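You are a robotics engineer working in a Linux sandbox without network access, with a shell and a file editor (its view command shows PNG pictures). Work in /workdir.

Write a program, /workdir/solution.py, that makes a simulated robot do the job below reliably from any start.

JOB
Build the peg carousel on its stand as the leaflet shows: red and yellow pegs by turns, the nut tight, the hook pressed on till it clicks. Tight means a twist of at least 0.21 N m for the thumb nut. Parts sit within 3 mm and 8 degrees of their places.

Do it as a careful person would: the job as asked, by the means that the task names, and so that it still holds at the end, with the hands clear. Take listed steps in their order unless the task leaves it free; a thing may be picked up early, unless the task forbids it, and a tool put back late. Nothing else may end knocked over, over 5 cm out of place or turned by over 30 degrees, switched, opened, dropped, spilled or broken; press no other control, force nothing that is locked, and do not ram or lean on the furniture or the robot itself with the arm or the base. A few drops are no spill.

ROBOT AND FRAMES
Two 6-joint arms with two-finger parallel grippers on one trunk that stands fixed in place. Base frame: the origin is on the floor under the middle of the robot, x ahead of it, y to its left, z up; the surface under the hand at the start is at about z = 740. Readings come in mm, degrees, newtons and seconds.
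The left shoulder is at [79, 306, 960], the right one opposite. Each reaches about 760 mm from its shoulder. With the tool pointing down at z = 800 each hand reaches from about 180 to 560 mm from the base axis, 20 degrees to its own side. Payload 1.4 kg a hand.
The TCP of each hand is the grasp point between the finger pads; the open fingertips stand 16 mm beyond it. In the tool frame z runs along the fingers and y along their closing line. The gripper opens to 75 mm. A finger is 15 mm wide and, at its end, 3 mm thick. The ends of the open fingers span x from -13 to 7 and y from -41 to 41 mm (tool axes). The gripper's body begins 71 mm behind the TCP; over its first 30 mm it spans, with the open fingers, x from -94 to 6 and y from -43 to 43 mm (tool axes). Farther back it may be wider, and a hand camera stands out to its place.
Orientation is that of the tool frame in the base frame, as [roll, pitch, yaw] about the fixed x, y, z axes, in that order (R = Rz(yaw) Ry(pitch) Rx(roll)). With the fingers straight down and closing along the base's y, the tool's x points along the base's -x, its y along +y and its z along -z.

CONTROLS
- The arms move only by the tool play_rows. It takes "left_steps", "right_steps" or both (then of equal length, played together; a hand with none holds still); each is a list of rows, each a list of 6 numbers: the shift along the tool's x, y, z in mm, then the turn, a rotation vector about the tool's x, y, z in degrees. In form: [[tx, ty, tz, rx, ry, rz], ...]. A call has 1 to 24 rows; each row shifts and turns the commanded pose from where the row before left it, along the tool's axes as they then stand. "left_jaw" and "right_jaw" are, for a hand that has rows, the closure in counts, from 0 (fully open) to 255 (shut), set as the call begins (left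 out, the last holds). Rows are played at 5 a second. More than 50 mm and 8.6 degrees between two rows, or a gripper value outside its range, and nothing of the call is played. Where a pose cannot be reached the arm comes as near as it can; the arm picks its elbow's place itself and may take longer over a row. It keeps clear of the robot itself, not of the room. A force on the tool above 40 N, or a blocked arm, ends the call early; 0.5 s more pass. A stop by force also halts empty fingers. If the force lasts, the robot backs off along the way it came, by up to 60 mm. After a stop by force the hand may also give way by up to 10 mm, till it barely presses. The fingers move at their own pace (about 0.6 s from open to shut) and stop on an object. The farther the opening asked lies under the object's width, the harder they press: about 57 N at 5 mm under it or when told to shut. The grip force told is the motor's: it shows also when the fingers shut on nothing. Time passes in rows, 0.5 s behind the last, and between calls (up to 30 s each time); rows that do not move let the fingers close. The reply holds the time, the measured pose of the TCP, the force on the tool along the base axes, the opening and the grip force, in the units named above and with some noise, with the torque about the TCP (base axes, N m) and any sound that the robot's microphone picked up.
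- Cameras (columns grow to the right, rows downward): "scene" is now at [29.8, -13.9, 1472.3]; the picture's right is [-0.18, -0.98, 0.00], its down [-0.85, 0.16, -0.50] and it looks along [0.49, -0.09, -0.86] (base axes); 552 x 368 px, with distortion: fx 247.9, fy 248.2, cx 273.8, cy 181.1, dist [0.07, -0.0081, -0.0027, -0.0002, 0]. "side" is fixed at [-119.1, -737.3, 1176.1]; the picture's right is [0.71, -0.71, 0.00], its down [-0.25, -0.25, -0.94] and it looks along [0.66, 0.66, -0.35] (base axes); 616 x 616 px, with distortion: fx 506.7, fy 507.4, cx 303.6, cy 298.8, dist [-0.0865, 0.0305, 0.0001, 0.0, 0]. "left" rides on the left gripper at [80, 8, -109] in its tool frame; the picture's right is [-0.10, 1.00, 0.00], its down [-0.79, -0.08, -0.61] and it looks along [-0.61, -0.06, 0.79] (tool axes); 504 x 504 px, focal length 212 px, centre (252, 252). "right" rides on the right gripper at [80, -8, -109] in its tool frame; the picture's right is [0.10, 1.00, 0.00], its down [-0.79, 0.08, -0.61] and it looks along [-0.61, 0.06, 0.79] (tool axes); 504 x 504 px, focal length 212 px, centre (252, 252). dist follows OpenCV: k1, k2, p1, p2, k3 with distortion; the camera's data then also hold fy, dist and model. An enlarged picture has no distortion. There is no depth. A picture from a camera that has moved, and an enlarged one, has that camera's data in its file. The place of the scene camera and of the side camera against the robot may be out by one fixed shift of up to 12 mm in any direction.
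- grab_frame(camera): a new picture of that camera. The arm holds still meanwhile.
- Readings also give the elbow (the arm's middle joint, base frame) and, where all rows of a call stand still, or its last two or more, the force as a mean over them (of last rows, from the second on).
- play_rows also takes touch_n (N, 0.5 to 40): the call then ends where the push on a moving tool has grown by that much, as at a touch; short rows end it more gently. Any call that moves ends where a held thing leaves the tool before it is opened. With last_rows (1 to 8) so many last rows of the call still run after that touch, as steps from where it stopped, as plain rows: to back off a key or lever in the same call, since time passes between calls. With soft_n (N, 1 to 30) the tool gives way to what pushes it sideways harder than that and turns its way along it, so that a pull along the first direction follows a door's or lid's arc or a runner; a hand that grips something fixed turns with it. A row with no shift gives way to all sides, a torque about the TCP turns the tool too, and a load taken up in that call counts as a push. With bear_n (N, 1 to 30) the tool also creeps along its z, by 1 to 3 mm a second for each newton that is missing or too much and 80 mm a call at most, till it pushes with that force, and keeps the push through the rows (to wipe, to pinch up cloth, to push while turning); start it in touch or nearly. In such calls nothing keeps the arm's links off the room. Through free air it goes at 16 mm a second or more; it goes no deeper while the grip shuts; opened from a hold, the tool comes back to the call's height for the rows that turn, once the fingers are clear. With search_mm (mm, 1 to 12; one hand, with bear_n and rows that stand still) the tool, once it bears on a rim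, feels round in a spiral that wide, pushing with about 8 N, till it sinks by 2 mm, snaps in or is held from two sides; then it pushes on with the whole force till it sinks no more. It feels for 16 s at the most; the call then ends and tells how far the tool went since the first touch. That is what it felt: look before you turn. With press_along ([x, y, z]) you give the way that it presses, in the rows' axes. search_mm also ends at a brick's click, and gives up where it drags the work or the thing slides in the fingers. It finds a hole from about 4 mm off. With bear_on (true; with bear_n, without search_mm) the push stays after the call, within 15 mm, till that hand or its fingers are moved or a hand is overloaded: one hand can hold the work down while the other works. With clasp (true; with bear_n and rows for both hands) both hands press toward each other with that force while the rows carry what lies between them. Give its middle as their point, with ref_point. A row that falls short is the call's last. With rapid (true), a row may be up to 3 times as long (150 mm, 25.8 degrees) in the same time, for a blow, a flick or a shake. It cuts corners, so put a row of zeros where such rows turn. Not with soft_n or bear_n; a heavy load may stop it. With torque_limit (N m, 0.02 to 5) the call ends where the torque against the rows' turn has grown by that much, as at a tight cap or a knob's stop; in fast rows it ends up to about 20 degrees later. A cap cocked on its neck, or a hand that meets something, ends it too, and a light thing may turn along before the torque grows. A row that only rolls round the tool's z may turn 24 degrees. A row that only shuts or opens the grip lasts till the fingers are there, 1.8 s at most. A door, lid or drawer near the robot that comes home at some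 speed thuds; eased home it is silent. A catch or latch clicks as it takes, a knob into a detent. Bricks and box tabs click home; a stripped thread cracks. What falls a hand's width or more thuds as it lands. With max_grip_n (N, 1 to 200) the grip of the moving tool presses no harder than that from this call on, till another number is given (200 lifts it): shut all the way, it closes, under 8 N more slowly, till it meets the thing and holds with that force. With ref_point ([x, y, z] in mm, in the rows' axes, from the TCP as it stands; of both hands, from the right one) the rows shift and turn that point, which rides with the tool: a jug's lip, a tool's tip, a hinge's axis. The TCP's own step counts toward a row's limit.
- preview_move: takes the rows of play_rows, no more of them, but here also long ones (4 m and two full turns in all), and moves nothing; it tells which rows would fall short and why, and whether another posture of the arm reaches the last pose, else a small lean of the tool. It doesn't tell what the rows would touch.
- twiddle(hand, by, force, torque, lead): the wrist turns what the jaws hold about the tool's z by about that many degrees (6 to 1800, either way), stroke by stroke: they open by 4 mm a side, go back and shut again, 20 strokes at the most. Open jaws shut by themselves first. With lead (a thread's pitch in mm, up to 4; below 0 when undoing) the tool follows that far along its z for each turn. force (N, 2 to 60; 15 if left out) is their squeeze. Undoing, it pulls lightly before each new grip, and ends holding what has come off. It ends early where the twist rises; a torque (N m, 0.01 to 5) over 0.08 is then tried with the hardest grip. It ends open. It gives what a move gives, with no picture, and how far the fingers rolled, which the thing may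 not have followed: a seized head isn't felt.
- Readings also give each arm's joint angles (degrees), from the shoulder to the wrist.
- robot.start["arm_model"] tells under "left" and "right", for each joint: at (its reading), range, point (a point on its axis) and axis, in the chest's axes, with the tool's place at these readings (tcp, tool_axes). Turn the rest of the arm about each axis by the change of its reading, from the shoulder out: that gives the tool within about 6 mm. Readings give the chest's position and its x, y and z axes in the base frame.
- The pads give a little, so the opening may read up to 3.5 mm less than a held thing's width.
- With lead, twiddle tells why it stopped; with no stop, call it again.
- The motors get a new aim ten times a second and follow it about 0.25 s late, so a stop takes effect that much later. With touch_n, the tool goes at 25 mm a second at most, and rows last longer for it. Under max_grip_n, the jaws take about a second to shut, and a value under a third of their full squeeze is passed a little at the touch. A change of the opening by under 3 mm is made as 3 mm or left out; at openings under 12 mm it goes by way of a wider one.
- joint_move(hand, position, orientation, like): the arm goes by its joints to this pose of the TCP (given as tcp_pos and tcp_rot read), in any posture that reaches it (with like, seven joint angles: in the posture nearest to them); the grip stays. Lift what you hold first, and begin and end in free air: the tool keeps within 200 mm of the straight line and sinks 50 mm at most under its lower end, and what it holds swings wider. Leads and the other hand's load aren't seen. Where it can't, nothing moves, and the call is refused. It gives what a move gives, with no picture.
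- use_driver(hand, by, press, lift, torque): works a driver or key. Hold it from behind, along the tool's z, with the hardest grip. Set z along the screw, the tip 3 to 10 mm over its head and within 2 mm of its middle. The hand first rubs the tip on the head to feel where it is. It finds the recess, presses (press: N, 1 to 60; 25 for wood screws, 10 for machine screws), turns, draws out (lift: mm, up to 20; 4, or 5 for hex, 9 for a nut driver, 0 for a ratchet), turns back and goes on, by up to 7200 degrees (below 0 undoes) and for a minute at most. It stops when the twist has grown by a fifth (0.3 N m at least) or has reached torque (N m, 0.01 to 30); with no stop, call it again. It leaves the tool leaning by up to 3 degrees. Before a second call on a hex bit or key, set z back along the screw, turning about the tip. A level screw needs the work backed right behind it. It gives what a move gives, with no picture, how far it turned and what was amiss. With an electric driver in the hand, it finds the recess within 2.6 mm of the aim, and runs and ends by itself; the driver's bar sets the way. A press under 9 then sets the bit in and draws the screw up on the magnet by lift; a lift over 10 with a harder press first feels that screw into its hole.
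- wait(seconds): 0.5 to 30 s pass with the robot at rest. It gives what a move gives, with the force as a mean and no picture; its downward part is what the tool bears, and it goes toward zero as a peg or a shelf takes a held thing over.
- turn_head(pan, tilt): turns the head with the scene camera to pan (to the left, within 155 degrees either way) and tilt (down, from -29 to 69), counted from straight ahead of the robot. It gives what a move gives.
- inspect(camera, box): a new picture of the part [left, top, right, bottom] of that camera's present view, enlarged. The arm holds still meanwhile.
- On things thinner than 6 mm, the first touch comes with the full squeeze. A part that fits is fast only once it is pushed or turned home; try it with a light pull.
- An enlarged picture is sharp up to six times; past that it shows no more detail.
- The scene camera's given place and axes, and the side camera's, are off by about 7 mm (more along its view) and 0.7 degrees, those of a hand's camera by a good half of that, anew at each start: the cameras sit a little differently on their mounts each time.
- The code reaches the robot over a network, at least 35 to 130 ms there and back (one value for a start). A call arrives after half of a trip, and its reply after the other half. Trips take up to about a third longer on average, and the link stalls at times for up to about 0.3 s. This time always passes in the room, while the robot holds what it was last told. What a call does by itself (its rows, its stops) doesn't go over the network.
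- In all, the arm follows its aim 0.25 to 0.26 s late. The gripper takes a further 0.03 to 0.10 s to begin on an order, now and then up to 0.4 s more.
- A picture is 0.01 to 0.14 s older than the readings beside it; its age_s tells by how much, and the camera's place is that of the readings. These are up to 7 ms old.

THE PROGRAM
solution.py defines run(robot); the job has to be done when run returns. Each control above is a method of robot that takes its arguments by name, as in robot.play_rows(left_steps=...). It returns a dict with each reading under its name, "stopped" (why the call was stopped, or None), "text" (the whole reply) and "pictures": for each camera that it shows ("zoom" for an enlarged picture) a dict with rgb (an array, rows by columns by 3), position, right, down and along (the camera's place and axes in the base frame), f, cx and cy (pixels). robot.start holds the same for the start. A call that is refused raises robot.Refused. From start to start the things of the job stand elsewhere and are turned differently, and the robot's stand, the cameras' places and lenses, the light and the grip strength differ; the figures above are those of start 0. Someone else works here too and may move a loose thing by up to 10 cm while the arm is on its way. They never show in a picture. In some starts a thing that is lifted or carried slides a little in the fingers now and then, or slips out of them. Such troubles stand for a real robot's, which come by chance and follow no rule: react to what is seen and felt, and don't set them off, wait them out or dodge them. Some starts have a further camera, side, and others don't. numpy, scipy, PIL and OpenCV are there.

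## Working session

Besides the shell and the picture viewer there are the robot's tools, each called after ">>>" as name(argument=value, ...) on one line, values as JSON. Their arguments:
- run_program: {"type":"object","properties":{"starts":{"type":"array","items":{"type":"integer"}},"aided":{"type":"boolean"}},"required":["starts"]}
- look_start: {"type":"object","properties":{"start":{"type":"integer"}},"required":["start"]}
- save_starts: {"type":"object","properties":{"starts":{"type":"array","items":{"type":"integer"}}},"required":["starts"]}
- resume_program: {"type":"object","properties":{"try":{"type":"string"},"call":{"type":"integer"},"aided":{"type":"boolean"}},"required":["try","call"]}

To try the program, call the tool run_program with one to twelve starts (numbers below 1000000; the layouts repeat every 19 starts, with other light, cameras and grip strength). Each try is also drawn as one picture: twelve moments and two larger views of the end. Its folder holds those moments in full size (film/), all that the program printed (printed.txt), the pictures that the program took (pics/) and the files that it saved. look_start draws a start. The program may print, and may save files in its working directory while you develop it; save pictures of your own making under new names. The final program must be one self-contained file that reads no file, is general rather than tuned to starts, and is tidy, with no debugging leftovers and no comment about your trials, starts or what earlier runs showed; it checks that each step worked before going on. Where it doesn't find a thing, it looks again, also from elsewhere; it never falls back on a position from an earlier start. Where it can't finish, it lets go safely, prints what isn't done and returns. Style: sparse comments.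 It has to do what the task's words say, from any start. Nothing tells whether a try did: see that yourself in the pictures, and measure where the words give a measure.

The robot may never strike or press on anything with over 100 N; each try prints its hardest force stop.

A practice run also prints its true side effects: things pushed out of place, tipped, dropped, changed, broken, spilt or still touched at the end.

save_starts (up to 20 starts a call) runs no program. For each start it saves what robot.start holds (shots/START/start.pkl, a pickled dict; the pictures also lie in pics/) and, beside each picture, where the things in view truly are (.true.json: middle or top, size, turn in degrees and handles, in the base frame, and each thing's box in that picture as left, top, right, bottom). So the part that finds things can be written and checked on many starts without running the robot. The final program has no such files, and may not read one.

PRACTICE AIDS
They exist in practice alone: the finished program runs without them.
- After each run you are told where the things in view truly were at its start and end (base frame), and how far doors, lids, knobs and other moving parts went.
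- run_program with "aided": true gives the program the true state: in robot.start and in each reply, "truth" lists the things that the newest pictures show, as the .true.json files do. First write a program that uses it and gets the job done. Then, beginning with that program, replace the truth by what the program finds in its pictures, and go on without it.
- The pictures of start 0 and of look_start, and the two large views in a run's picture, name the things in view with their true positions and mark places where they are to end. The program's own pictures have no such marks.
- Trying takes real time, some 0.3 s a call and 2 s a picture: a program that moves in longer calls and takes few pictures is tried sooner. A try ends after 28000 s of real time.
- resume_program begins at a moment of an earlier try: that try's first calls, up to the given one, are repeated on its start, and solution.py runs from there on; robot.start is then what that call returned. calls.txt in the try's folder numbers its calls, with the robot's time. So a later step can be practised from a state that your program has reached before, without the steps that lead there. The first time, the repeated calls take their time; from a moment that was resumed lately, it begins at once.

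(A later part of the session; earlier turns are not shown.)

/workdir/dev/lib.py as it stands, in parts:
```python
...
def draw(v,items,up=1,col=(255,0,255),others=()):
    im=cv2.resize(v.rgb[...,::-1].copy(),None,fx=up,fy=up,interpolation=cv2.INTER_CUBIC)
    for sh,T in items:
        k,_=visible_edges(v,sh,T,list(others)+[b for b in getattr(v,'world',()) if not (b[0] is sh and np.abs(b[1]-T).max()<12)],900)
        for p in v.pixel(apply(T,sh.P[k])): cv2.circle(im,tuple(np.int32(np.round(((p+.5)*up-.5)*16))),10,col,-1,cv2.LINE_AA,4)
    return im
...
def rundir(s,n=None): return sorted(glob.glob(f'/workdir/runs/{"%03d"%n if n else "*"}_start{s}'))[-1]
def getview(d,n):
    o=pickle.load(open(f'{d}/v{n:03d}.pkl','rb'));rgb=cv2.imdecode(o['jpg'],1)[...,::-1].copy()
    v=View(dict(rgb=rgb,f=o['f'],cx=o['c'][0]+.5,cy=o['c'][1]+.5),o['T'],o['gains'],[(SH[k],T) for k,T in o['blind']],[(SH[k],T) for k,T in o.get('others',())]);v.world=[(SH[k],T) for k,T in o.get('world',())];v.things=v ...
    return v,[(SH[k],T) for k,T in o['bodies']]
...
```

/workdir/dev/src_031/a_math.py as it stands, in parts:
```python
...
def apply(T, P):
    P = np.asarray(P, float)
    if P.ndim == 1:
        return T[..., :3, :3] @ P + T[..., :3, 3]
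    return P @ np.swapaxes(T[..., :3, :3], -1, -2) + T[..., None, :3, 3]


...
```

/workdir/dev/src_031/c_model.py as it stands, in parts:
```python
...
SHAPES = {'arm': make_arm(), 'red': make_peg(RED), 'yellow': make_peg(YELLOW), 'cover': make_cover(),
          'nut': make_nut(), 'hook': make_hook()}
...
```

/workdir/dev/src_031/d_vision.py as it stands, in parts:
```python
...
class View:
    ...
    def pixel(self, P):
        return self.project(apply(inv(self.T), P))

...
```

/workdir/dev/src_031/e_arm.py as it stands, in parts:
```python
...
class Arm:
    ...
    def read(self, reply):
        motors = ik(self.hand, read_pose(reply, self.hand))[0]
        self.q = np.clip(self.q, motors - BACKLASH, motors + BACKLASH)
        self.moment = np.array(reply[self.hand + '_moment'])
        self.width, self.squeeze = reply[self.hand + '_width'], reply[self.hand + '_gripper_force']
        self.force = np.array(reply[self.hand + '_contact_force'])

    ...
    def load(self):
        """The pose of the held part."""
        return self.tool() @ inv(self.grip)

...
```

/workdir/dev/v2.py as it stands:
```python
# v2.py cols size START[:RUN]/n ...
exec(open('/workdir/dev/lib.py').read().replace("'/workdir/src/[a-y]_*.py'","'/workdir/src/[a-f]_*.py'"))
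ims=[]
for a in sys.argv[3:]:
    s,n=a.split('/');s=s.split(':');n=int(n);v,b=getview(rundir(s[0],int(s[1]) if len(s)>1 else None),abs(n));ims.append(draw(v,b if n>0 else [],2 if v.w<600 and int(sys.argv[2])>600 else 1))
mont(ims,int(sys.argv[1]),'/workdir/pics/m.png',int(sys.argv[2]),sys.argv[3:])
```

View /workdir/runs/031_start55/film.png

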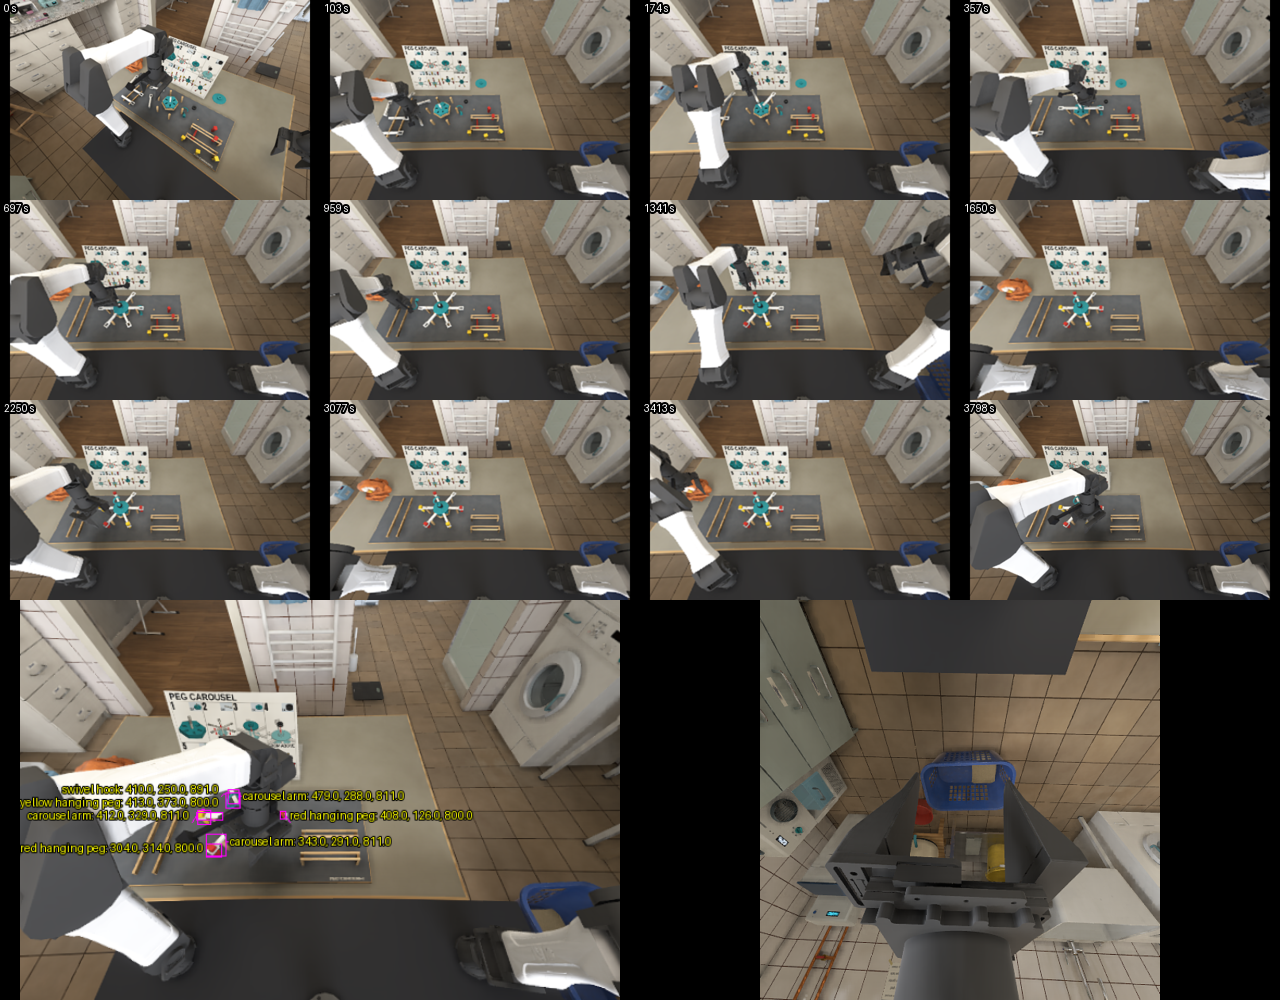

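```bash
cd /workdir; export OMP_NUM_THREADS=1; grep -vE "shows|STATE" runs/031_start55/out.txt | awk '$1>=128 && $1<=160' | cut -c1-170; grep -E "look|travel|examine" runs/031_start55/out.txt | awk '$1>=641 && $1<=753' | cut -c1-130
```

```text
129 253s look right sup 0.87 0.87 n 661 tries 0 doubt 5 [ 0.47 -1.22 -1.58 -0.35 -0.02 -0.02]  [v042]
131 253s anchor 0.82 [ 0.06 -0.15  0.   -0.    0.   -0.43] ('0.79 1.0', array([ 0.13, -0.3 ,  0.3 ])) ('0.85 1.0', array([-0.07, -0.47, -0.33])) 
131 253s held arm ['0.72', '0.56'] [ 0.2  -0.14  0.37  0.43  0.45 -0.05] 0.58 1.0 0.86 1.0  [v043] [v044]
135 259s anchor 0.79 [-0.14 -0.05 -0.01 -0.   -0.   -0.23] ('0.79 1.0', array([-0.26, -0.5 , -1.28])) ('0.79 1.0', array([ 0.07,  0.71, -0.38])) 
135 259s held arm ['0.75', '0.56'] [-0.11  0.17 -2.09 -0.06 -0.33  0.24] 0.67 1.0 0.82 1.0  [v045] [v046]
135 259s enter ('arm', 90) left 0.6 q2 111 [1.   0.01] [-0.55  0.01  0.11] [3.33 3.56 8.  ] [ 3.42  3.9  10.28  0.15 -0.62  0.02] [-2.4 -0.2  2.1] 
138 262s anchor 0.80 [ 0.01 -0.18  0.    0.    0.01  0.11] ('0.79 1.0', array([-0.08, -0.37,  0.07])) ('0.82 1.0', array([-0.04,  0.02,  0.66])) 
138 262s held arm ['0.79'] [ 0.22 -0.05  2.55  0.27 -0.24 -0.18] 0.73 1.0 0.86 1.0  [v047] [v048]
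143 268s !! play_rows None ['heard: thud, thud'] 
145 268s anchor 0.77 [-0.1   0.1  -0.01 -0.   -0.   -0.2 ] ('0.78 1.0', array([-0.06, -0.12, -0.78])) ('0.76 1.0', array([-0.02,  0.74, -0.41])) 
145 268s held arm ['0.75', '0.56'] [-0.3   0.12 -2.26 -0.02 -0.21  0.11] 0.65 1.0 0.85 1.0  [v049] [v050]
145 268s enter ('arm', 90) left 0.3 q2 111 [1.   0.01] [-0.14 -0.09  0.2 ] [3.14 2.98 7.68] [ 3.19  3.07 10.09  0.23 -0.44  0.2 ] [-4.6 -0.1  2.3] 
148 272s anchor 0.78 [-0.04 -0.05  0.    0.    0.    0.05] ('0.76 1.0', array([ 0.45, -0.04,  0.5 ])) ('0.81 1.0', array([-0.48, -0.06,  0.17])) 
148 272s held arm ['0.79'] [ 0.34  0.35  1.85  1.46 -0.32 -0.47] 0.75 1.0 0.84 1.0  [v051] [v052]
155 278s anchor 0.81 [ 0.08 -0.02  0.   -0.    0.   -0.11] ('0.79 1.0', array([ 0.5 , -0.19,  0.41])) ('0.85 0.9', array([-0.19,  0.23, -0.29])) 
155 278s held arm ['0.79'] [-0.91 -0.02 -0.13  0.59 -0.9  -0.2 ] 0.78 1.0 0.80 1.0  [v053] [v054]
155 278s enter ('arm', 90) left 0.8 q2 114 [1.   0.01] [-0.74 -0.24 -0.72] [0.26 1.79 4.16] [-0.11  0.22  5.08 -0.29  0.74 -0.03] [-3.9  0.8  0.4] 
156 280s down [ 0.32 -0.37 -0.   -0.17  0.58  0.05] [3.5 1.2 4.5] 
160 283s anchor 0.80 [ 0.1  -0.11  0.01 -0.    0.   -0.19] ('0.79 1.0', array([ 0.62, -0.1 ,  0.51])) ('0.80 1.0', array([-0.18,  0.13,  0.53])) 
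160 283s sits ('arm', 90) 0.86 [-0.71 -0.01 -0.31  0.08  1.25  0.21]  [v055] [v056]
160 283s plan arm [-138.  268.   24.]  left pass 4.0 cpu 1.7 
160 283s plan arm [ 34. 371.   7.]  left take 4.6 cpu 0.1 
160 283s plan arm [112. 267.   5.]  left fit 1.7 cpu 0.2 
160 283s travel right 43 -38.8 [-95. -10. 105.  80.   0.   0.] 
642 1050s travel left 35 -5.2 [-63.  34.  84.  60.   0.  10.] 
645 1059s look left sup 0.84 0.84 n 429 tries 0 doubt 4 [-0.79  0.66 -1.16  0.24  0.23  0.06]  [v176]
646 1059s examine yellow mean 0.82 sup 0.78 1 [ 0.1  -0.29  1.3   0.07 -1.75  1.63]  [v177]
655 1071s travel left 12 -2.4 [-32.   6. 111.  59.  -3.  28.] 
659 1076s look left sup 0.80 0.80 n 1184 tries 0 doubt 4 [ 0.46 -0.31 -0.18 -0.   -0.2  -0.  ]  [v181]
659 1076s travel right 29 -30.9 [ 33.  -6. 138.   3. -48.  53.] 
662 1083s look right sup 0.81 0.81 n 848 tries 0 doubt 5 [ 0.97 -0.91  0.43 -0.14 -0.21  0.09]  [v182]
674 1095s travel right 29 -30.9 [-95. -10. 105.  80.   0.   0.] 
677 1105s travel left 11 -62.1 [-46.  42.  70.  49.   2.  12.] 
679 1108s look left sup 0.84 0.84 n 384 tries 1 doubt 4 [-0.4   1.75 -2.89  0.45 -0.19 -0.05]  [v189]
680 1108s examine red mean 0.96 sup 0.99 0 [ 0.48 -0.49 -0.88 -0.15  0.17  0.16]  [v190]
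691 1120s travel left 18 -5.0 [  3. -13. 127.  50.   8.  33.] 
695 1127s look left sup 0.84 0.84 n 1012 tries 0 doubt 4 [ 0.39 -0.54  0.48  0.05 -0.17 -0.  ]  [v194]
695 1127s travel right 40 -8.4 [ 63.  28.  87.  19. -10.  38.] 
698 1136s look right sup 0.84 0.84 n 1070 tries 0 doubt 4 [-0.28 -0.33  0.14 -0.13 -0.06  0.05]  [v195]
711 1149s travel right 40 -7.3 [-95. -10. 105.  80.   0.   0.] 
714 1160s travel left 12 -2.0 [-46.  17. 109.  51.  -2. -43.] 
716 1164s look left sup 0.82 0.82 n 849 tries 0 doubt 4 [ 1.01  0.18 -0.71  0.22 -0.1  -0.05]  [v202]
717 1164s examine yellow mean 0.96 sup 0.95 0 [-0.94 -0.07  1.35 -0.55  0.23  0.26]  [v203]
725 1174s travel left 23 -1.5 [ 19.  20.  94.  63.  -1. -71.] 
729 1181s look left sup 0.80 0.80 n 921 tries 0 doubt 4 [-0.47  0.53  0.16  0.04  0.06  0.11]  [v207]
729 1181s travel right 46 -44.8 [ 62.  40.  89. -11.   0.  92.] 
732 1192s look right sup 0.90 0.90 n 1112 tries 0 doubt 4 [-1.12 -0.25 -1.1  -0.15  0.22  0.13]  [v208]
743 1203s travel right 46 -44.4 [-95. -10. 105.  80.   0.   0.] 
746 1216s travel left 47 -2.4 [-60.  39.  76.  56.  20.  78.] 
749 1226s look left sup 0.76 0.76 n 316 tries 1 doubt 4 [-0.2   2.56 -2.93  0.27  0.14  0.17]  [v215]
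750 1226s examine yellow mean -0.55 sup 0.02 0 [ 0.38  0.13 -0.02 -0.07  0.07  0.04]  [v216]
750 1226s travel left 19 -26.0 [-61.  27.  96.  34.   5. -12.] 
752 1233s look left sup 0.71 0.71 n 389 tries 0 doubt 4 [-0.83  0.05 -1.3   0.04  0.21 -0.11]  [v217]
753 1233s examine yellow mean -0.88 sup 0.10 0 [-1.46  5.29  5.25  0.63 -0.01 -0.2 ]  [v218]
753 1233s travel left 35 -27.2 [ 95. -10. 105.  80.   0.   0.] 
```

```bash
cd /workdir; export OMP_NUM_THREADS=1; python3 dev/v2.py 4 340 55:31/176 55:31/189 55:31/194 55:31/202 55:31/207 55:31/208 55:31/215 55:31/217; cat dev/c.py
```

```text
# c.py START[:RUN] first last : joint aims and readings per call
exec(open('/workdir/dev/lib.py').read().replace("'/workdir/src/[a-y]_*.py'","'/workdir/src/[a-b]_*.py'").replace("SH=dict","#"))
a=sys.argv[1].split(':');C=calls(rundir(a[0],int(a[1]) if len(a)>1 else None));prev=None
for c in C:
    if 'left_tcp_pos' not in c['r']: continue
    for h in HANDS:
        if h+'_steps' in c['k'] and int(sys.argv[2])<=c['n']<=int(sys.argv[3]):
            q=ik(h,read_pose(c['r'],h))[0];aim=ik(h,c['aim'][h])[0];p=prev or c
            print(c['n'],h[0],len(c['k'][h+'_steps']),'daim',aim-ik(h,p['aim'][h])[0],'dq',q-ik(h,read_pose(p['r'],h))[0],'lag',aim-q,'F',c['r'][h+'_contact_force'],c['r'][h+'_width'],q.round() if c['n']==int(sys.argv[2]) else '')
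    prev=c
```

View /workdir/pics/m.png

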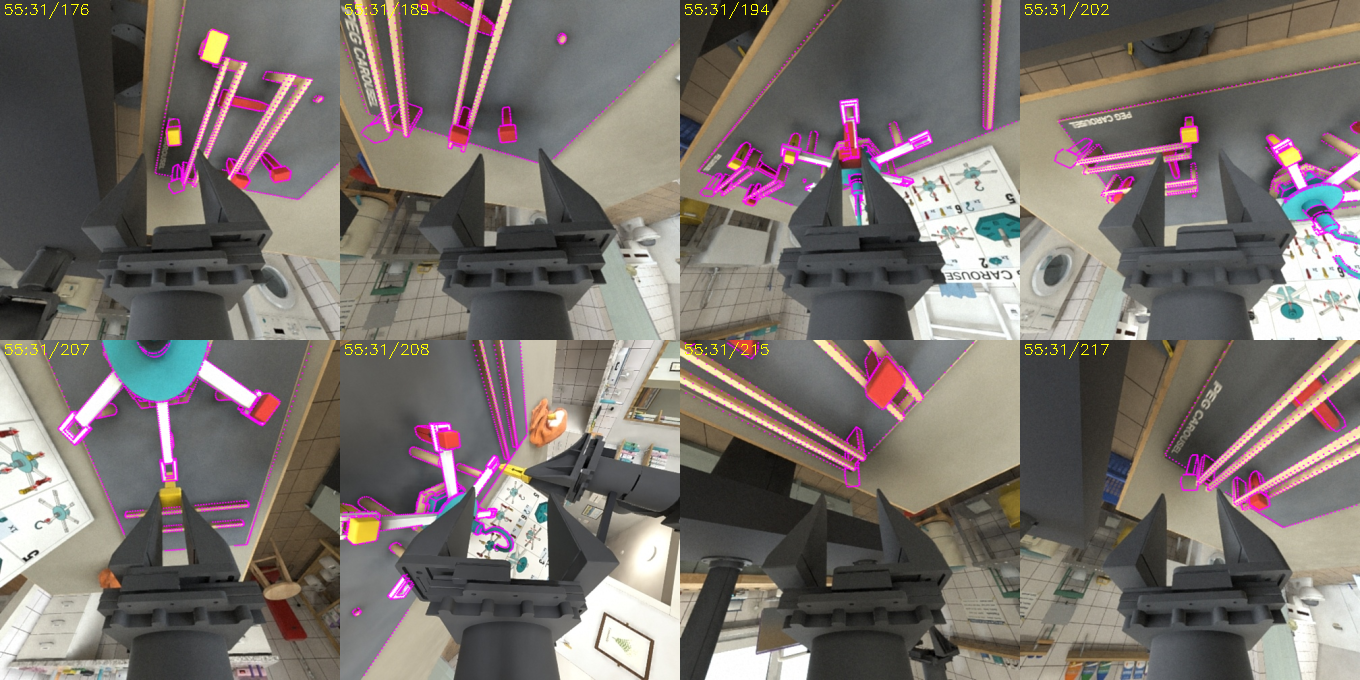

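```bash
cd /workdir; export OMP_NUM_THREADS=1; grep -n "RACK_" src/c_model.py | cut -c1-200; cat > dev/q9.py <<'EOF'
exec(open('/workdir/dev/lib.py').read())
ims=[]
for s,n,c in ((55,31,(-145,-358,35)),(38,31,(-145,-314,35)),(38,31,(-76,-190,35)),(41,31,(-142,-191,35)),(46,31,(-42,-266,35)),(27,30,(-42,-266,35))):
    v,b=getview(rundir(s,n),1);c=np.array(c,float)
    near=min((x for x in b if x[0] in (SHAPES['red'],SHAPES['yellow'])),key=lambda x:np.linalg.norm(apply(x[1],x[0].centre)-c))
    print(s,apply(near[1],near[0].centre),near[1][:3,2])
    u,w=v.pixel(c).astype(int);im=draw(v,[near],up=3)
    ims.append(np.vstack([cv2.resize(v.rgb[w-45:w+45,u-45:u+45,::-1],None,fx=3,fy=3),im[3*(w-45):3*(w+45),3*(u-45):3*(u+45)]]))
cv2.imwrite('/workdir/pics/m.png',np.hstack(ims))
EOF
python3 dev/q9.py; grep -H "aside" runs/03[01]_start*/out.txt | grep -v held | cut -c1-120 | grep -v start50; sed -n '/^def clearance/,$p' src/f_find.py
```

```text
8:RACK_X, RACK_Y, RACK_TOP = (-55.0, -125.0), (-355.0, -185.0), 55.7
20:    for x in RACK_X:
21:        wood += [block((x + s * 6.7, x + s * 11), RACK_Y, (47.3, RACK_TOP)) for s in (-1, 1)]
22:        wood += [block((x - 10.6, x + 10.6), (y, y + s * 8), (0, 47.3)) for y, s in zip(RACK_Y, (1, -1))]
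55 [-144.93 -359.57   32.08] [-0.01  0.    1.  ]
38 [-145.05 -313.54   37.45] [-0.09  0.    1.  ]
38 [ -75.22 -189.42   36.86] [-0.05 -0.01  1.  ]
41 [-142.38 -191.47   37.21] [-0.07  0.    1.  ]
46 [ -33.79 -268.23   31.73] [0.01 0.01 1.  ]
27 [ -28.53 -280.4    11.18] [ 0.86 -0.5  -0.09]
runs/030_start23/out.txt:34 74s plan yellow [-109. -234.   37.] aside right stop 2.9 cpu 1.1 
runs/030_start23/out.txt:74 125s plan nut [ 59. -90.   5.] aside right stop 4.3 cpu 1.2 
runs/030_start23/out.txt:393 734s plan hook [  21. -144.    8.] aside right stop 3.9 cpu 0.5 
runs/030_start26/out.txt:35 75s plan red [   3. -128.   32.] aside right stop 3.4 cpu 1.2 
runs/030_start28/out.txt:35 75s plan red [ -75. -189.   37.] aside right stop 3.3 cpu 1.4 
runs/030_start28/out.txt:71 124s plan hook [  11. -117.    8.] aside right stop 7.1 cpu 0.5 
runs/030_start30/out.txt:39 76s plan red [   1. -130.   32.] aside right stop 3.1 cpu 1.8 
runs/031_start38/out.txt:39 78s plan yellow [-145. -314.   37.] aside right stop 2.9 cpu 1.0 
runs/031_start38/out.txt:78 133s plan red [ -75. -189.   37.] aside right stop 3.3 cpu 1.0 
runs/031_start38/out.txt:117 194s plan nut [ 58. -90.   5.] aside right stop 4.8 cpu 0.9 
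runs/031_start41/out.txt:35 76s plan yellow [-142. -191.   37.] aside right stop 2.7 cpu 1.4 
runs/031_start45/out.txt:57 118s plan red [   3. -128.   32.] aside right stop 3.4 cpu 1.4 
runs/031_start48/out.txt:56 111s plan hook [   4. -117.    8.] aside right stop 4.6 cpu 0.7 
runs/031_start51/out.txt:77 130s plan nut [  56. -104.    5.] aside left stop 4.9 cpu 1.7 
def clearance(P, supports, slack=0.0):
    """How high points are over what may bear them, with upright faces set back by some slack."""
    room = P[..., 2] - floor_height(P)
    for other, X in supports:
        Q = apply(inv(X), P)
        for s in other.solids if ((Q > other.low - 3) & (Q < other.high + 3)).all(-1).any() else ():
            near = ((Q > s.low - 3) & (Q < s.high + 3)).all(-1)
            planes = s.planes[:, 3] + slack * (1 - np.abs(s.planes[:, :3] @ X[2, :3])) + 7 * other.halo
            room[near] = np.minimum(room[near], (Q[near] @ s.planes[:, :3].T + planes).max(1))
    return room


def to_rest(shape, T, ray, supports):
    """Slide a part along the line of sight until it lies on something. Returns the pose and whether it does."""
    steps = np.arange(-24, 25, 0.5)
    room = clearance(apply(T, shape.P[::3]) + steps[:, None, None] * ray, supports, 1.5 * (shape is SHAPES['arm'])).min(1)
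    n = np.flatnonzero(room >= min(room.max() - 0.2, -0.4))[-1]
    return shifted(T, steps[n] * ray), n < len(steps) - 1


def balanced(shape, T, supports):
    """Whether a part's middle is over the points on which it lies."""
    P = apply(T, shape.P[::2])
    room = clearance(P, supports)
    feet = cv2.convexHull(P[room < min(room.min(), 3) + 3.5, :2].astype(np.float32)) if room.min() < 6 else None
    return feet is not None and cv2.pointPolygonTest(feet, tuple(P.mean(0)[:2]), True) > -4


def levelled(kind, T):
    """The nearest pose in which a part could lie on a flat top."""
    up = max((rest[2, :3] for rest, _ in RESTS[kind]), key=lambda up: up @ T[2, :3])
    return turned(T, swing(T[:3, :3] @ up, EZ), apply(T, SHAPES[kind].centre))


def tab_shows(view, T, others):
    """Whether there is a step in the picture where an arm's back should be plain."""
    P = apply(T, np.array([[x, 0, 11.6] for x in np.arange(-4, 28, 0.5)]))
    C, eye = apply(inv(view.T), P), view.T[:3, 3]
    seen = view.inside(view.project(C)) & ~view.blocked(C) & (unit(eye - P) @ T[:3, 2] > 0.45)
    for other, X in others:
        seen &= ~other.hides(apply(inv(X), P), apply(inv(X), eye), 1.0)
    grey = sample(view.image, view.project(apply(inv(view.T), P + np.array([-2, 0, 2])[:, None, None] * T[:3, 1]))).mean((0, 2))
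    return (np.abs(grey[3:] - grey[:-3]) * (seen[3:] & seen[:-3])).max() > 0.04 * np.median(grey)


def nearest_twin(kind, T, like):
    """Of the poses that look the same as T, the one nearest to another."""
    twins = {'arm': [0], 'hook': [0], 'red': [0, 180], 'yellow': [0, 180]}.get(kind, np.arange(360))
    twins = T @ pose(rot(EZ, np.array(twins, float)))
    return twins[np.einsum('nij,ij->n', twins[:, :3, :3], like[:3, :3]).argmax()]


def judged(view, kind, weight, start, others, likely=1.0, settle=True):
    """Fit a lying part from a starting pose. Returns its worth, the mean evidence, the edge support and the pose."""
    shape = SHAPES[kind]
    reaches = np.clip(np.array([5, 3, 2]) * window(view, apply(start, shape.centre), 1)[2], 2.5, 24)
    T = fit_body([view], shape, start, [(start, spread([8, 8, 1], [3, 3, 10]))], reaches[:2], others)[0]
    if settle:
        T, borne = to_rest(shape, T, unit(apply(T, shape.centre) - view.T[:3, 3]), others)
        likely *= (0.8 if T[2, 2] < -0.5 else 1.0) * (1.0 if borne else 0.5)
    T, _, support = fit_body([view], shape, T, [(T, spread([8, 8, 2.5], 6))], reaches[1:], others)
    area, mean = covered(view, weight, shape, T)
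    likely *= (1.0 if balanced(shape, T, others) else 0.88) * (0.62 if kind == 'arm' and tab_shows(view, T, others) else 1.0)
    return max(area, 0) * (0.5 + support[:2].sum()) * likely, mean, support[0], T


def same_pose(kind, T, X):
    return np.dot(gap(nearest_twin(kind, T, X), X), [1, 0.4]) < 7


def find_parts(view, kind, count, known, ignored, hints, duds):
    """Up to count more parts of a kind, besides the known bodies, outside the ignored pixels.

    Hints are poses at which one was, duds those at which a closer look found none."""
    shape, colour, found = SHAPES[kind], COLOURS[kind], []
    px = view.f / np.linalg.norm(view.T[:3, 3])
    ignored = ignored.copy()

    def explain(other, T):
        ignored[cv2.dilate(silhouette(view, other, T), disc(1.5 * px + 0.5)) > 0] = True

    for other, T in known:
        if (other.colour == colour).any():
            explain(other, T)
    tried = np.zeros_like(ignored)
    for _ in range(count + 6):
        weight = evidence(view, colour, ignored)
        solid = cv2.morphologyEx(((weight > 0.7) & ~tried).astype(np.uint8), cv2.MORPH_OPEN, disc(1.5 * px))
        spots = blobs(solid, 25 * px * px)
        if not spots or len(found) >= count:
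            break
        mask, others = spots[0][0], list(known) + [p.body for p in found]
        pixel = np.argwhere(mask).mean(0)[::-1]
        starts = guesses(view, kind, weight, pixel)
        if np.hypot(*view.on_plane(pixel, HUB_TOP + 15)[:2]) < 150:
            starts += guesses(view, kind, weight, pixel, HUB_TOP + 6)[:5]
        fits = [judged(view, kind, weight, T, others) for T in starts]
        fits += [judged(view, kind, weight, T, others, 1.15, False) for T in hints
                 if np.linalg.norm(view.pixel(apply(T, shape.centre)) - pixel) < shape.radius * px]
        if kind == 'arm' and max((f[2] for f in fits), default=0) < 0.7:
            fits += [judged(view, kind, weight, T, others, 0.9) for T in guesses(view, kind, weight, pixel, 0, (-45, -28, 24, 42))]
        fits += [judged(view, kind, weight, levelled(kind, f[3]), others) for f in sorted(fits, key=lambda f: -f[0])[:2]]
        refuted = [sum(same_pose(kind, f[3], T) for T in duds) for f in fits]
        fits = sorted(((f[0] * 0.8 ** n, *f[1:]) for f, n in zip(fits, refuted) if n < 2), key=lambda f: -f[0])
        if fits and fits[0][1] > 0.25 and fits[0][2] > (0.65 if kind == 'nut' else 0.5):
            part = Part(kind, fits[0][3])
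            part.seen = fits[0][1:3]  #DBG
            for worth, _, _, T in fits:
                if worth > 0.78 * fits[0][0] and not any(same_pose(kind, T, X) for X in [part.T] + part.rivals):
                    part.rivals.append(T)
            found.append(part)
            explain(*part.body)
        else:
            tried |= mask
    return found
```

View /workdir/pics/m.png

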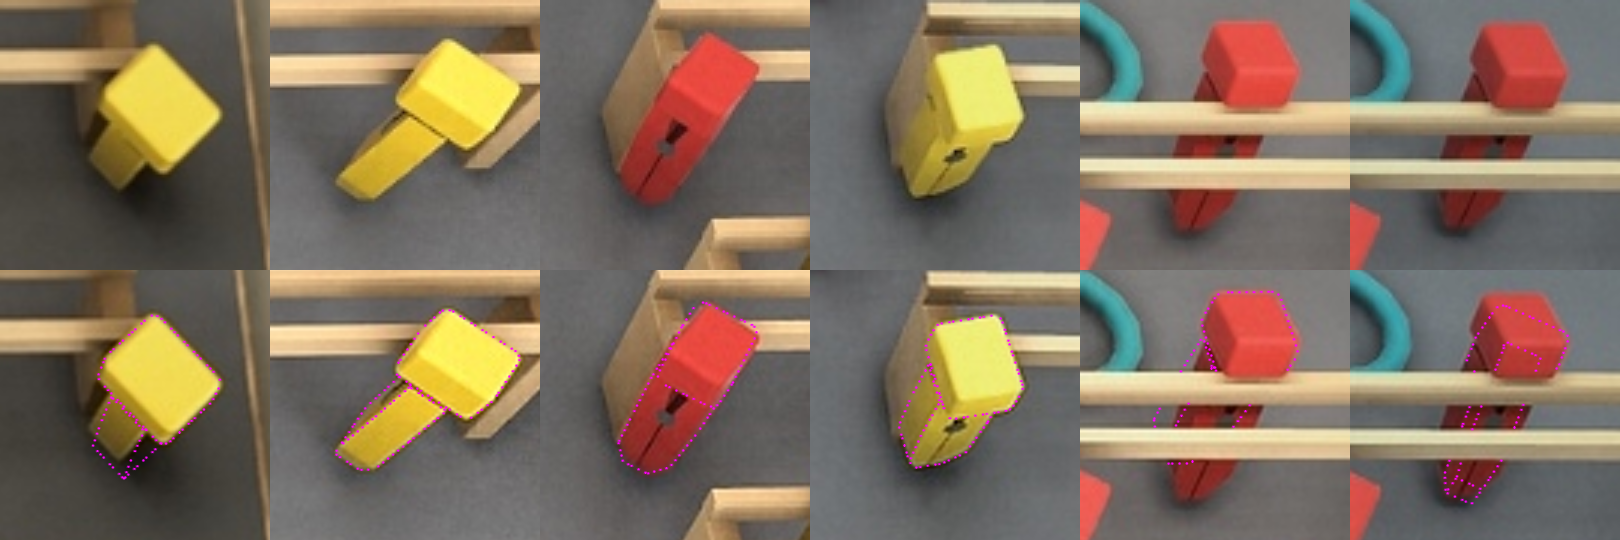

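```bash
cd /workdir; sed -n '/^def resting/,/^def clearance/p' src/f_find.py
```

```text
def resting(kind, R):
    """The pose in which a part turned by R has its middle over the origin and touches z = 0."""
    shape = SHAPES[kind]
    return pose(R, [*-(R @ shape.centre)[:2], -(shape.corners @ R[2]).min()])


def rest_poses(kind):
    """The ways in which a part lies on a flat top, each with the turn after which it looks the same."""
    upright, upturned = np.eye(3), rot(EX, 180)
    peg = [(upright, 180), (rot(EY, 96), 360), (rot(EX, 97), 360), (upturned, 180)]
    arm = [(rot(EY, slope) @ rot(EX, roll), 360) for roll, slope in ((0, 5.3), (90, -2.9), (-90, -2.9), (180, 0))]
    ways = {'arm': arm,
            'red': peg, 'yellow': peg, 'cover': [(upright, 1), (upturned, 1)], 'nut': [(upright, 1), (rot(EX, 90), 180)],
            'hook': [(upright, 360), (rot(EY, 96), 360), (rot(EY, -96), 360)]}[kind]
    return [(resting(kind, R), period) for R, period in ways]


RESTS = {kind: rest_poses(kind) for kind in SHAPES}


def white_balance(view):
    mat = view.mat_colours()
    if len(mat) > 12:
        grey = np.median(mat, 0)
        view.balance(grey.mean() / grey)
    return view.gains


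def blobs(mask, least):
    count, labels, stats, _ = cv2.connectedComponentsWithStats(mask.astype(np.uint8))
    return [(labels == n, stats[n]) for n in np.argsort(-stats[:, 4]) if n and stats[n, 4] >= least]


def disc(radius):
    return cv2.getStructuringElement(cv2.MORPH_ELLIPSE, (2 * int(radius) + 1,) * 2)


def find_kit(picture):
    """The kit's pose in the base frame from a wide picture."""
    camera, top = camera_pose(picture), TABLE_HEIGHT - TABLE_Z
    view = View(picture, camera)
    grey = view.image[(view.image.min(2) > 60) & (view.image.max(2) < 240)].mean(0)
    view.balance((grey.mean() / grey) ** 0.6)
    places = []
    teal = cv2.morphologyEx(cv2.morphologyEx(view.share(TEAL), cv2.MORPH_CLOSE, disc(2)), cv2.MORPH_OPEN, disc(view.f / 55))
    for mask, _ in blobs(teal > 0.4, 60):
        P = view.on_plane(np.argwhere(mask)[:, ::-1], top + HUB_TOP - 4)
        if np.hypot(*P.mean(0)[:2]) < 1000:
            places.append((np.abs(P.std(0)[:2] - 23).sum(), P.mean(0)))
    for yaw in sorted(range(-176, 180, 8), key=abs):
        for _, place in sorted(places, key=lambda p: p[0])[:4]:
            view = View(picture, inv(pose(rot(EZ, yaw), [*place[:2], top])) @ camera)
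            white_balance(view)
            centre = inv(view.T)[:3, 3]
            _, support, count = fit_camera(view, [(STAND, STILL), (HUB, STILL)], [], centre,
                                           [(view.T, spread(8, [0.7, 0.7, 6]))], [8, 5, 3, 2])
            if support > 0.5 and count > 150:
                kit = camera @ inv(view.T)
                return pose(rot(EZ, np.degrees(np.arctan2(kit[1, 0], kit[0, 0]))), kit[:3, 3])
    raise Trouble('the stand is not seen')


def mosaic(wide, tiles, f=1000.0):
    """Enlarged pictures joined into one, with the exposure of the wide picture."""
    spans = [(np.array([[0, 0], t['rgb'].shape[1::-1]]) - [t['cx'], t['cy']]) / t['f'] * f for t in tiles]
    low = np.min(spans, (0, 1))
    size = tuple(int(v) for v in np.max(spans, (0, 1)) - low)

    def laid(picture, image):
        s = f / picture['f']
        shift = (0.5 - np.array([picture['cx'], picture['cy']])) * s - low - 0.5
        return cv2.warpAffine(image, np.c_[np.eye(2) * s, shift], size).astype(np.float32)

    rough = laid(wide, wide['rgb'])
    total, weight = rough * 1e-4, np.full(rough.shape[:2], 1e-4, np.float32)
    for tile in tiles:
        rows, columns = (np.minimum(np.arange(n), np.arange(n)[::-1]) for n in tile['rgb'].shape[:2])
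        share = laid(tile, ramp(np.minimum.outer(rows, columns), 1, 26).astype(np.float32))
        image = laid(tile, tile['rgb'])
        a, b = rough[::3, ::3][share[::3, ::3] > 0.5], image[::3, ::3][share[::3, ::3] > 0.5]
        plain = (b.max(1) < 235) & (a.min(1) > 30)
        total += image * np.median(a[plain] / np.maximum(b[plain], 1), 0) * share[..., None]
        weight += share
    return dict(wide, rgb=total / weight[..., None], f=f, cx=-low[0], cy=-low[1])


def outline_on_table(view, mask):
    return view.on_plane(cv2.convexHull(cv2.findNonZero(mask.astype(np.uint8)))[:, 0], TABLE_Z)


def area_mask(view, x, y, z):
    return silhouette(view, Shape([Solid(block(x, y, z), PLAIN)], step=100), STILL) > 0


def find_clutter(view):
    """The leaflet and other large things on the table as rough solids."""
    px = view.f / np.linalg.norm(view.T[:3, 3])
    table = area_mask(view, (WORK_X[0] + 15, 450), (-590, 590), (TABLE_Z, TABLE_Z + 1))
    table &= ~area_mask(view, MAT_X, MAT_Y, (TABLE_Z, 0))
    plain = np.median(view.image[table], 0)
    tint = np.linalg.norm(unit(view.image) - unit(plain), axis=2)
    card = cv2.morphologyEx(((view.share(WHITE) > 0.5) & table).astype(np.uint8), cv2.MORPH_CLOSE, disc(3 * px))
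    for contour in cv2.findContours(card, cv2.RETR_EXTERNAL, cv2.CHAIN_APPROX_SIMPLE)[0]:
        cv2.drawContours(card, [contour], -1, 1, -1)
    solids, covered = [], np.zeros_like(card)
    for mask, _ in blobs(cv2.morphologyEx(card, cv2.MORPH_OPEN, np.ones((int(28 * px),) * 2, np.uint8)), 5000 * px * px):
        P = outline_on_table(view, mask)
        sides = np.roll(P, -1, 0) - P
        n = np.argmax(np.linalg.norm(sides, axis=1) * ((P + sides / 2)[:, 0] < P[:, 0].mean()))
        along = unit(sides[n])
        back = np.cross(along, EZ) * np.sign(along[1])
        reach = (P[np.abs((P - P[n]) @ back) < 25] - P[n]) @ along
        solids.append(Solid([P[n] + along * a + back * b + EZ * z for a in (reach.min() - 4, reach.max() + 4)
                             for b, z in ((-5, 0), (150, 0), (150, 270), (55, 270))], PLAIN))
        cv2.fillConvexPoly(covered, cv2.convexHull(cv2.findNonZero(mask.astype(np.uint8))), 1)
    other = ((tint > 0.13) & (view.share(TEAL) < 0.1) & table & (covered == 0)).astype(np.uint8)
    other = cv2.morphologyEx(cv2.morphologyEx(other, cv2.MORPH_CLOSE, disc(3 * px)), cv2.MORPH_OPEN, disc(16 * px))
    for mask, _ in blobs(other, 3000 * px * px):
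        P = outline_on_table(view, mask)
        solids.append(Solid(np.r_[P, P.mean(0) + 0.85 * (P - P.mean(0)) + 110 * EZ], PLAIN))
    return solids


def out_of_bounds(view, clutter):
    """The pixels that show neither the work area nor what lies in it."""
    uv = np.mgrid[:view.w:3, :view.h:3].T
    P = np.array([view.on_plane(uv.reshape(-1, 2), z) for z in (TABLE_Z, 40)])
    away = ((P[..., :2] < [WORK_X[0], WORK_Y[0]]) | (P[..., :2] > [WORK_X[1], WORK_Y[1]])).any(2).all(0)
    away |= view.blocked(apply(inv(view.T), P[0])) | np.any([s.hides(P[0], view.T[:3, 3], 2.0) for s in clutter], 0)
    return cv2.resize(away.reshape(uv.shape[:2]).astype(np.uint8), (view.w, view.h)) > 0


class Part:
    """A part: its pose (None while it is held), other poses that it may have, and its place on the carousel."""

    def __init__(self, kind, T):
        self.kind, self.shape, self.T, self.lay = kind, SHAPES[kind], T, T
        self.place, self.fast, self.moves, self.passed = None, False, 0, False
        self.rivals, self.spots = [], np.zeros((0, 4, 4))

    @property
    def body(self):
        return self.shape, self.T

    @property
    def centre(self):
        return apply(self.T, self.shape.centre)


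def evidence(view, colour, ignored):
    """Per pixel: 1 for this colour, -1 for background, near 0 for what may hide a part."""
    share = view.share(colour)
    hiding = np.max([view.share(c) for c in (WOOD, TEAL, RED, YELLOW, WHITE) if c != colour], 0)
    return np.where(ignored, -0.15, share - (1 - share) * (1 - 0.85 * hiding)).astype(np.float32)


def window(view, centre, radius):
    """Corner and size of the part of the view that shows a ball, and the pixels to a millimetre there."""
    C = apply(inv(view.T), centre)
    px = view.f / max(C[2], 30)
    half = radius * px * np.linalg.norm(C) / max(C[2], 30)
    low = np.clip(view.project(C) - half, 0, [view.w - 2, view.h - 2]).astype(int)
    high = np.clip(view.project(C) + half, low + 2, [view.w, view.h]).astype(int)
    return low, high - low, px


def covered(view, weight, shape, T):
    """The sum and the mean of the evidence under a part's outline."""
    low, size, _ = window(view, apply(T, shape.centre), shape.radius + 2)
    mask = silhouette(view, shape, T, low, tuple(size[::-1])) > 0
    values = weight[low[1]:low[1] + size[1], low[0]:low[0] + size[0]][mask]
    return values.sum(), values.mean() if len(values) else -1.0


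def guesses(view, kind, weight, pixel, rise=0.0, slopes=(-11, 0, 9)):
    """Poses that rest near a pixel and whose outlines cover the most evidence, the best first."""
    level = rise + floor_height(view.on_plane(pixel, 3))
    shape, spot, found = SHAPES[kind], view.on_plane(pixel, level + 10), []
    low, size, px = window(view, spot, 2 * shape.radius + 15)
    scale = min(1.0, 0.6 / px)
    patch = cv2.resize(weight[low[1]:low[1] + size[1], low[0]:low[0] + size[0]], None, fx=scale, fy=scale,
                       interpolation=cv2.INTER_AREA)
    rests = RESTS[kind]
    if kind == 'arm':
        rests = [(resting(kind, rot(EY, slope) @ T[:3, :3]), period) for T, period in rests for slope in slopes]
    for way, (rest, period) in enumerate(rests):
        height = apply(rest, shape.centre)[2] + level
        middle = view.on_plane(pixel, height)
        for yaw in range(0, period, 5 if kind == 'arm' else 10):
            T = pose(rot(EZ, yaw), [*middle[:2], level]) @ rest
            mask = silhouette(view, shape, T, low, patch.shape, scale)
            x, y, w, h = cv2.boundingRect(mask)
            if w:
                _, best, _, at = cv2.minMaxLoc(cv2.matchTemplate(patch, mask[y:y + h, x:x + w].astype(np.float32), cv2.TM_CCORR))
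                moved = view.on_plane(view.pixel(middle) + (np.array(at) - [x, y]) / scale, height)
                found.append((best, way, yaw, shifted(T, moved - middle)))
    found.sort(key=lambda f: -f[0])
    kept = []
    for f in found:
        if f[0] > 0.6 * found[0][0] and all(f[1] != g[1] or abs(wrap(f[2] - g[2])) > 20 for g in kept):
            kept.append(f)
    return [f[3] for f in kept[:10]]


def clearance(P, supports, slack=0.0):
```

```bash
cd /workdir; export OMP_NUM_THREADS=1; ls shots | tr '\n' ' '; ls shots/0 shots/0/pics; python3 -c "
import json,glob
d=json.load(open(glob.glob('/workdir/shots/17/pics/*scene*.true.json')[0]));print(type(d), (d if isinstance(d,list) else list(d.items()))[:2])" | cut -c1-900; sed -n 8,20p src/c_model.py | cut -c1-160; grep -n "COUNTS =" src/*.py
```

```text
0 1 10 11 12 13 14 15 16 17 18 2 3 4 5 6 7 8 9 shots/0:
pics
start.pkl

shots/0/pics:
000_left.json
000_left.png
000_left.true.json
000_right.json
000_right.png
000_right.true.json
000_scene.json
000_scene.png
000_scene.true.json
000_side.json
000_side.png
000_side.true.json
<class 'dict'> [('time_s', 0.0), ('things', [{'name': 'carousel arm', 'centre': [275.0, 516.0, 763.0], 'size': [119.0, 22.0, 22.0], 'yaw': -90.0, 'tilt': 0, 'foot_top_z': [752.0, 774.0], 'box': [182, 143, 212, 162]}, {'name': 'carousel arm', 'centre': [366.0, 388.0, 755.0], 'size': [119.0, 22.0, 22.0], 'yaw': 32.0, 'tilt': 6, 'foot_top_z': [738.0, 773.0], 'box': [238, 139, 244, 165]}, {'name': 'carousel arm', 'centre': [367.0, 516.0, 763.0], 'size': [119.0, 22.0, 22.0], 'yaw': -90.0, 'tilt': 0, 'foot_top_z': [752.0, 774.0], 'box': [198, 126, 227, 144]}, {'name': 'carousel arm', 'centre': [524.0, 518.0, 754.0], 'size': [119.0, 22.0, 22.0], 'yaw': -17.0, 'tilt': 9, 'foot_top_z': [734.0, 774.0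], 'box': [223, 103, 246, 119]}, {'name': 'carousel arm', 'centre': [447.0, 622.0, 755.0], 'size': [119.0, 22.0, 22.0], 'yaw': 11.0, 'tilt': 6, 'foot_top_z': [738.0, 773.0], 'box': [194, 101, 211, 124]
RACK_X, RACK_Y, RACK_TOP = (-55.0, -125.0), (-355.0, -185.0), 55.7
SPOKES = [30 + 60 * k for k in range(6)]
HEX = 1 / np.cos(np.pi / 6)


def make_stand():
    wood = [lathe([(49.5 * HEX, 36), (49.5 * HEX, 45.5)], 6), lathe([(25, 0), (25, 36)]),
            lathe([(3.55, 0), (3.55, 7.1)], 12, at=(20, -200))]
    for a in SPOKES:
        wood += [lathe([(7, 0), (7, 61)], 20, at=(rot(EZ, a) @ EX * 92)[:2]),
                 block((44.4, 49.5), (-17, 17), (45.5, 53.5)) @ rot(EZ, a).T]
    wood += [block((-154.5, 115), (y - 4, y + 4), (0, 12.9)) for y in (240.1, 295.1)]
    for x in RACK_X:
src/f_find.py:8:COUNTS = {'cover': 1, 'hook': 1, 'red': 3, 'yellow': 3, 'nut': 1, 'arm': 6}
```

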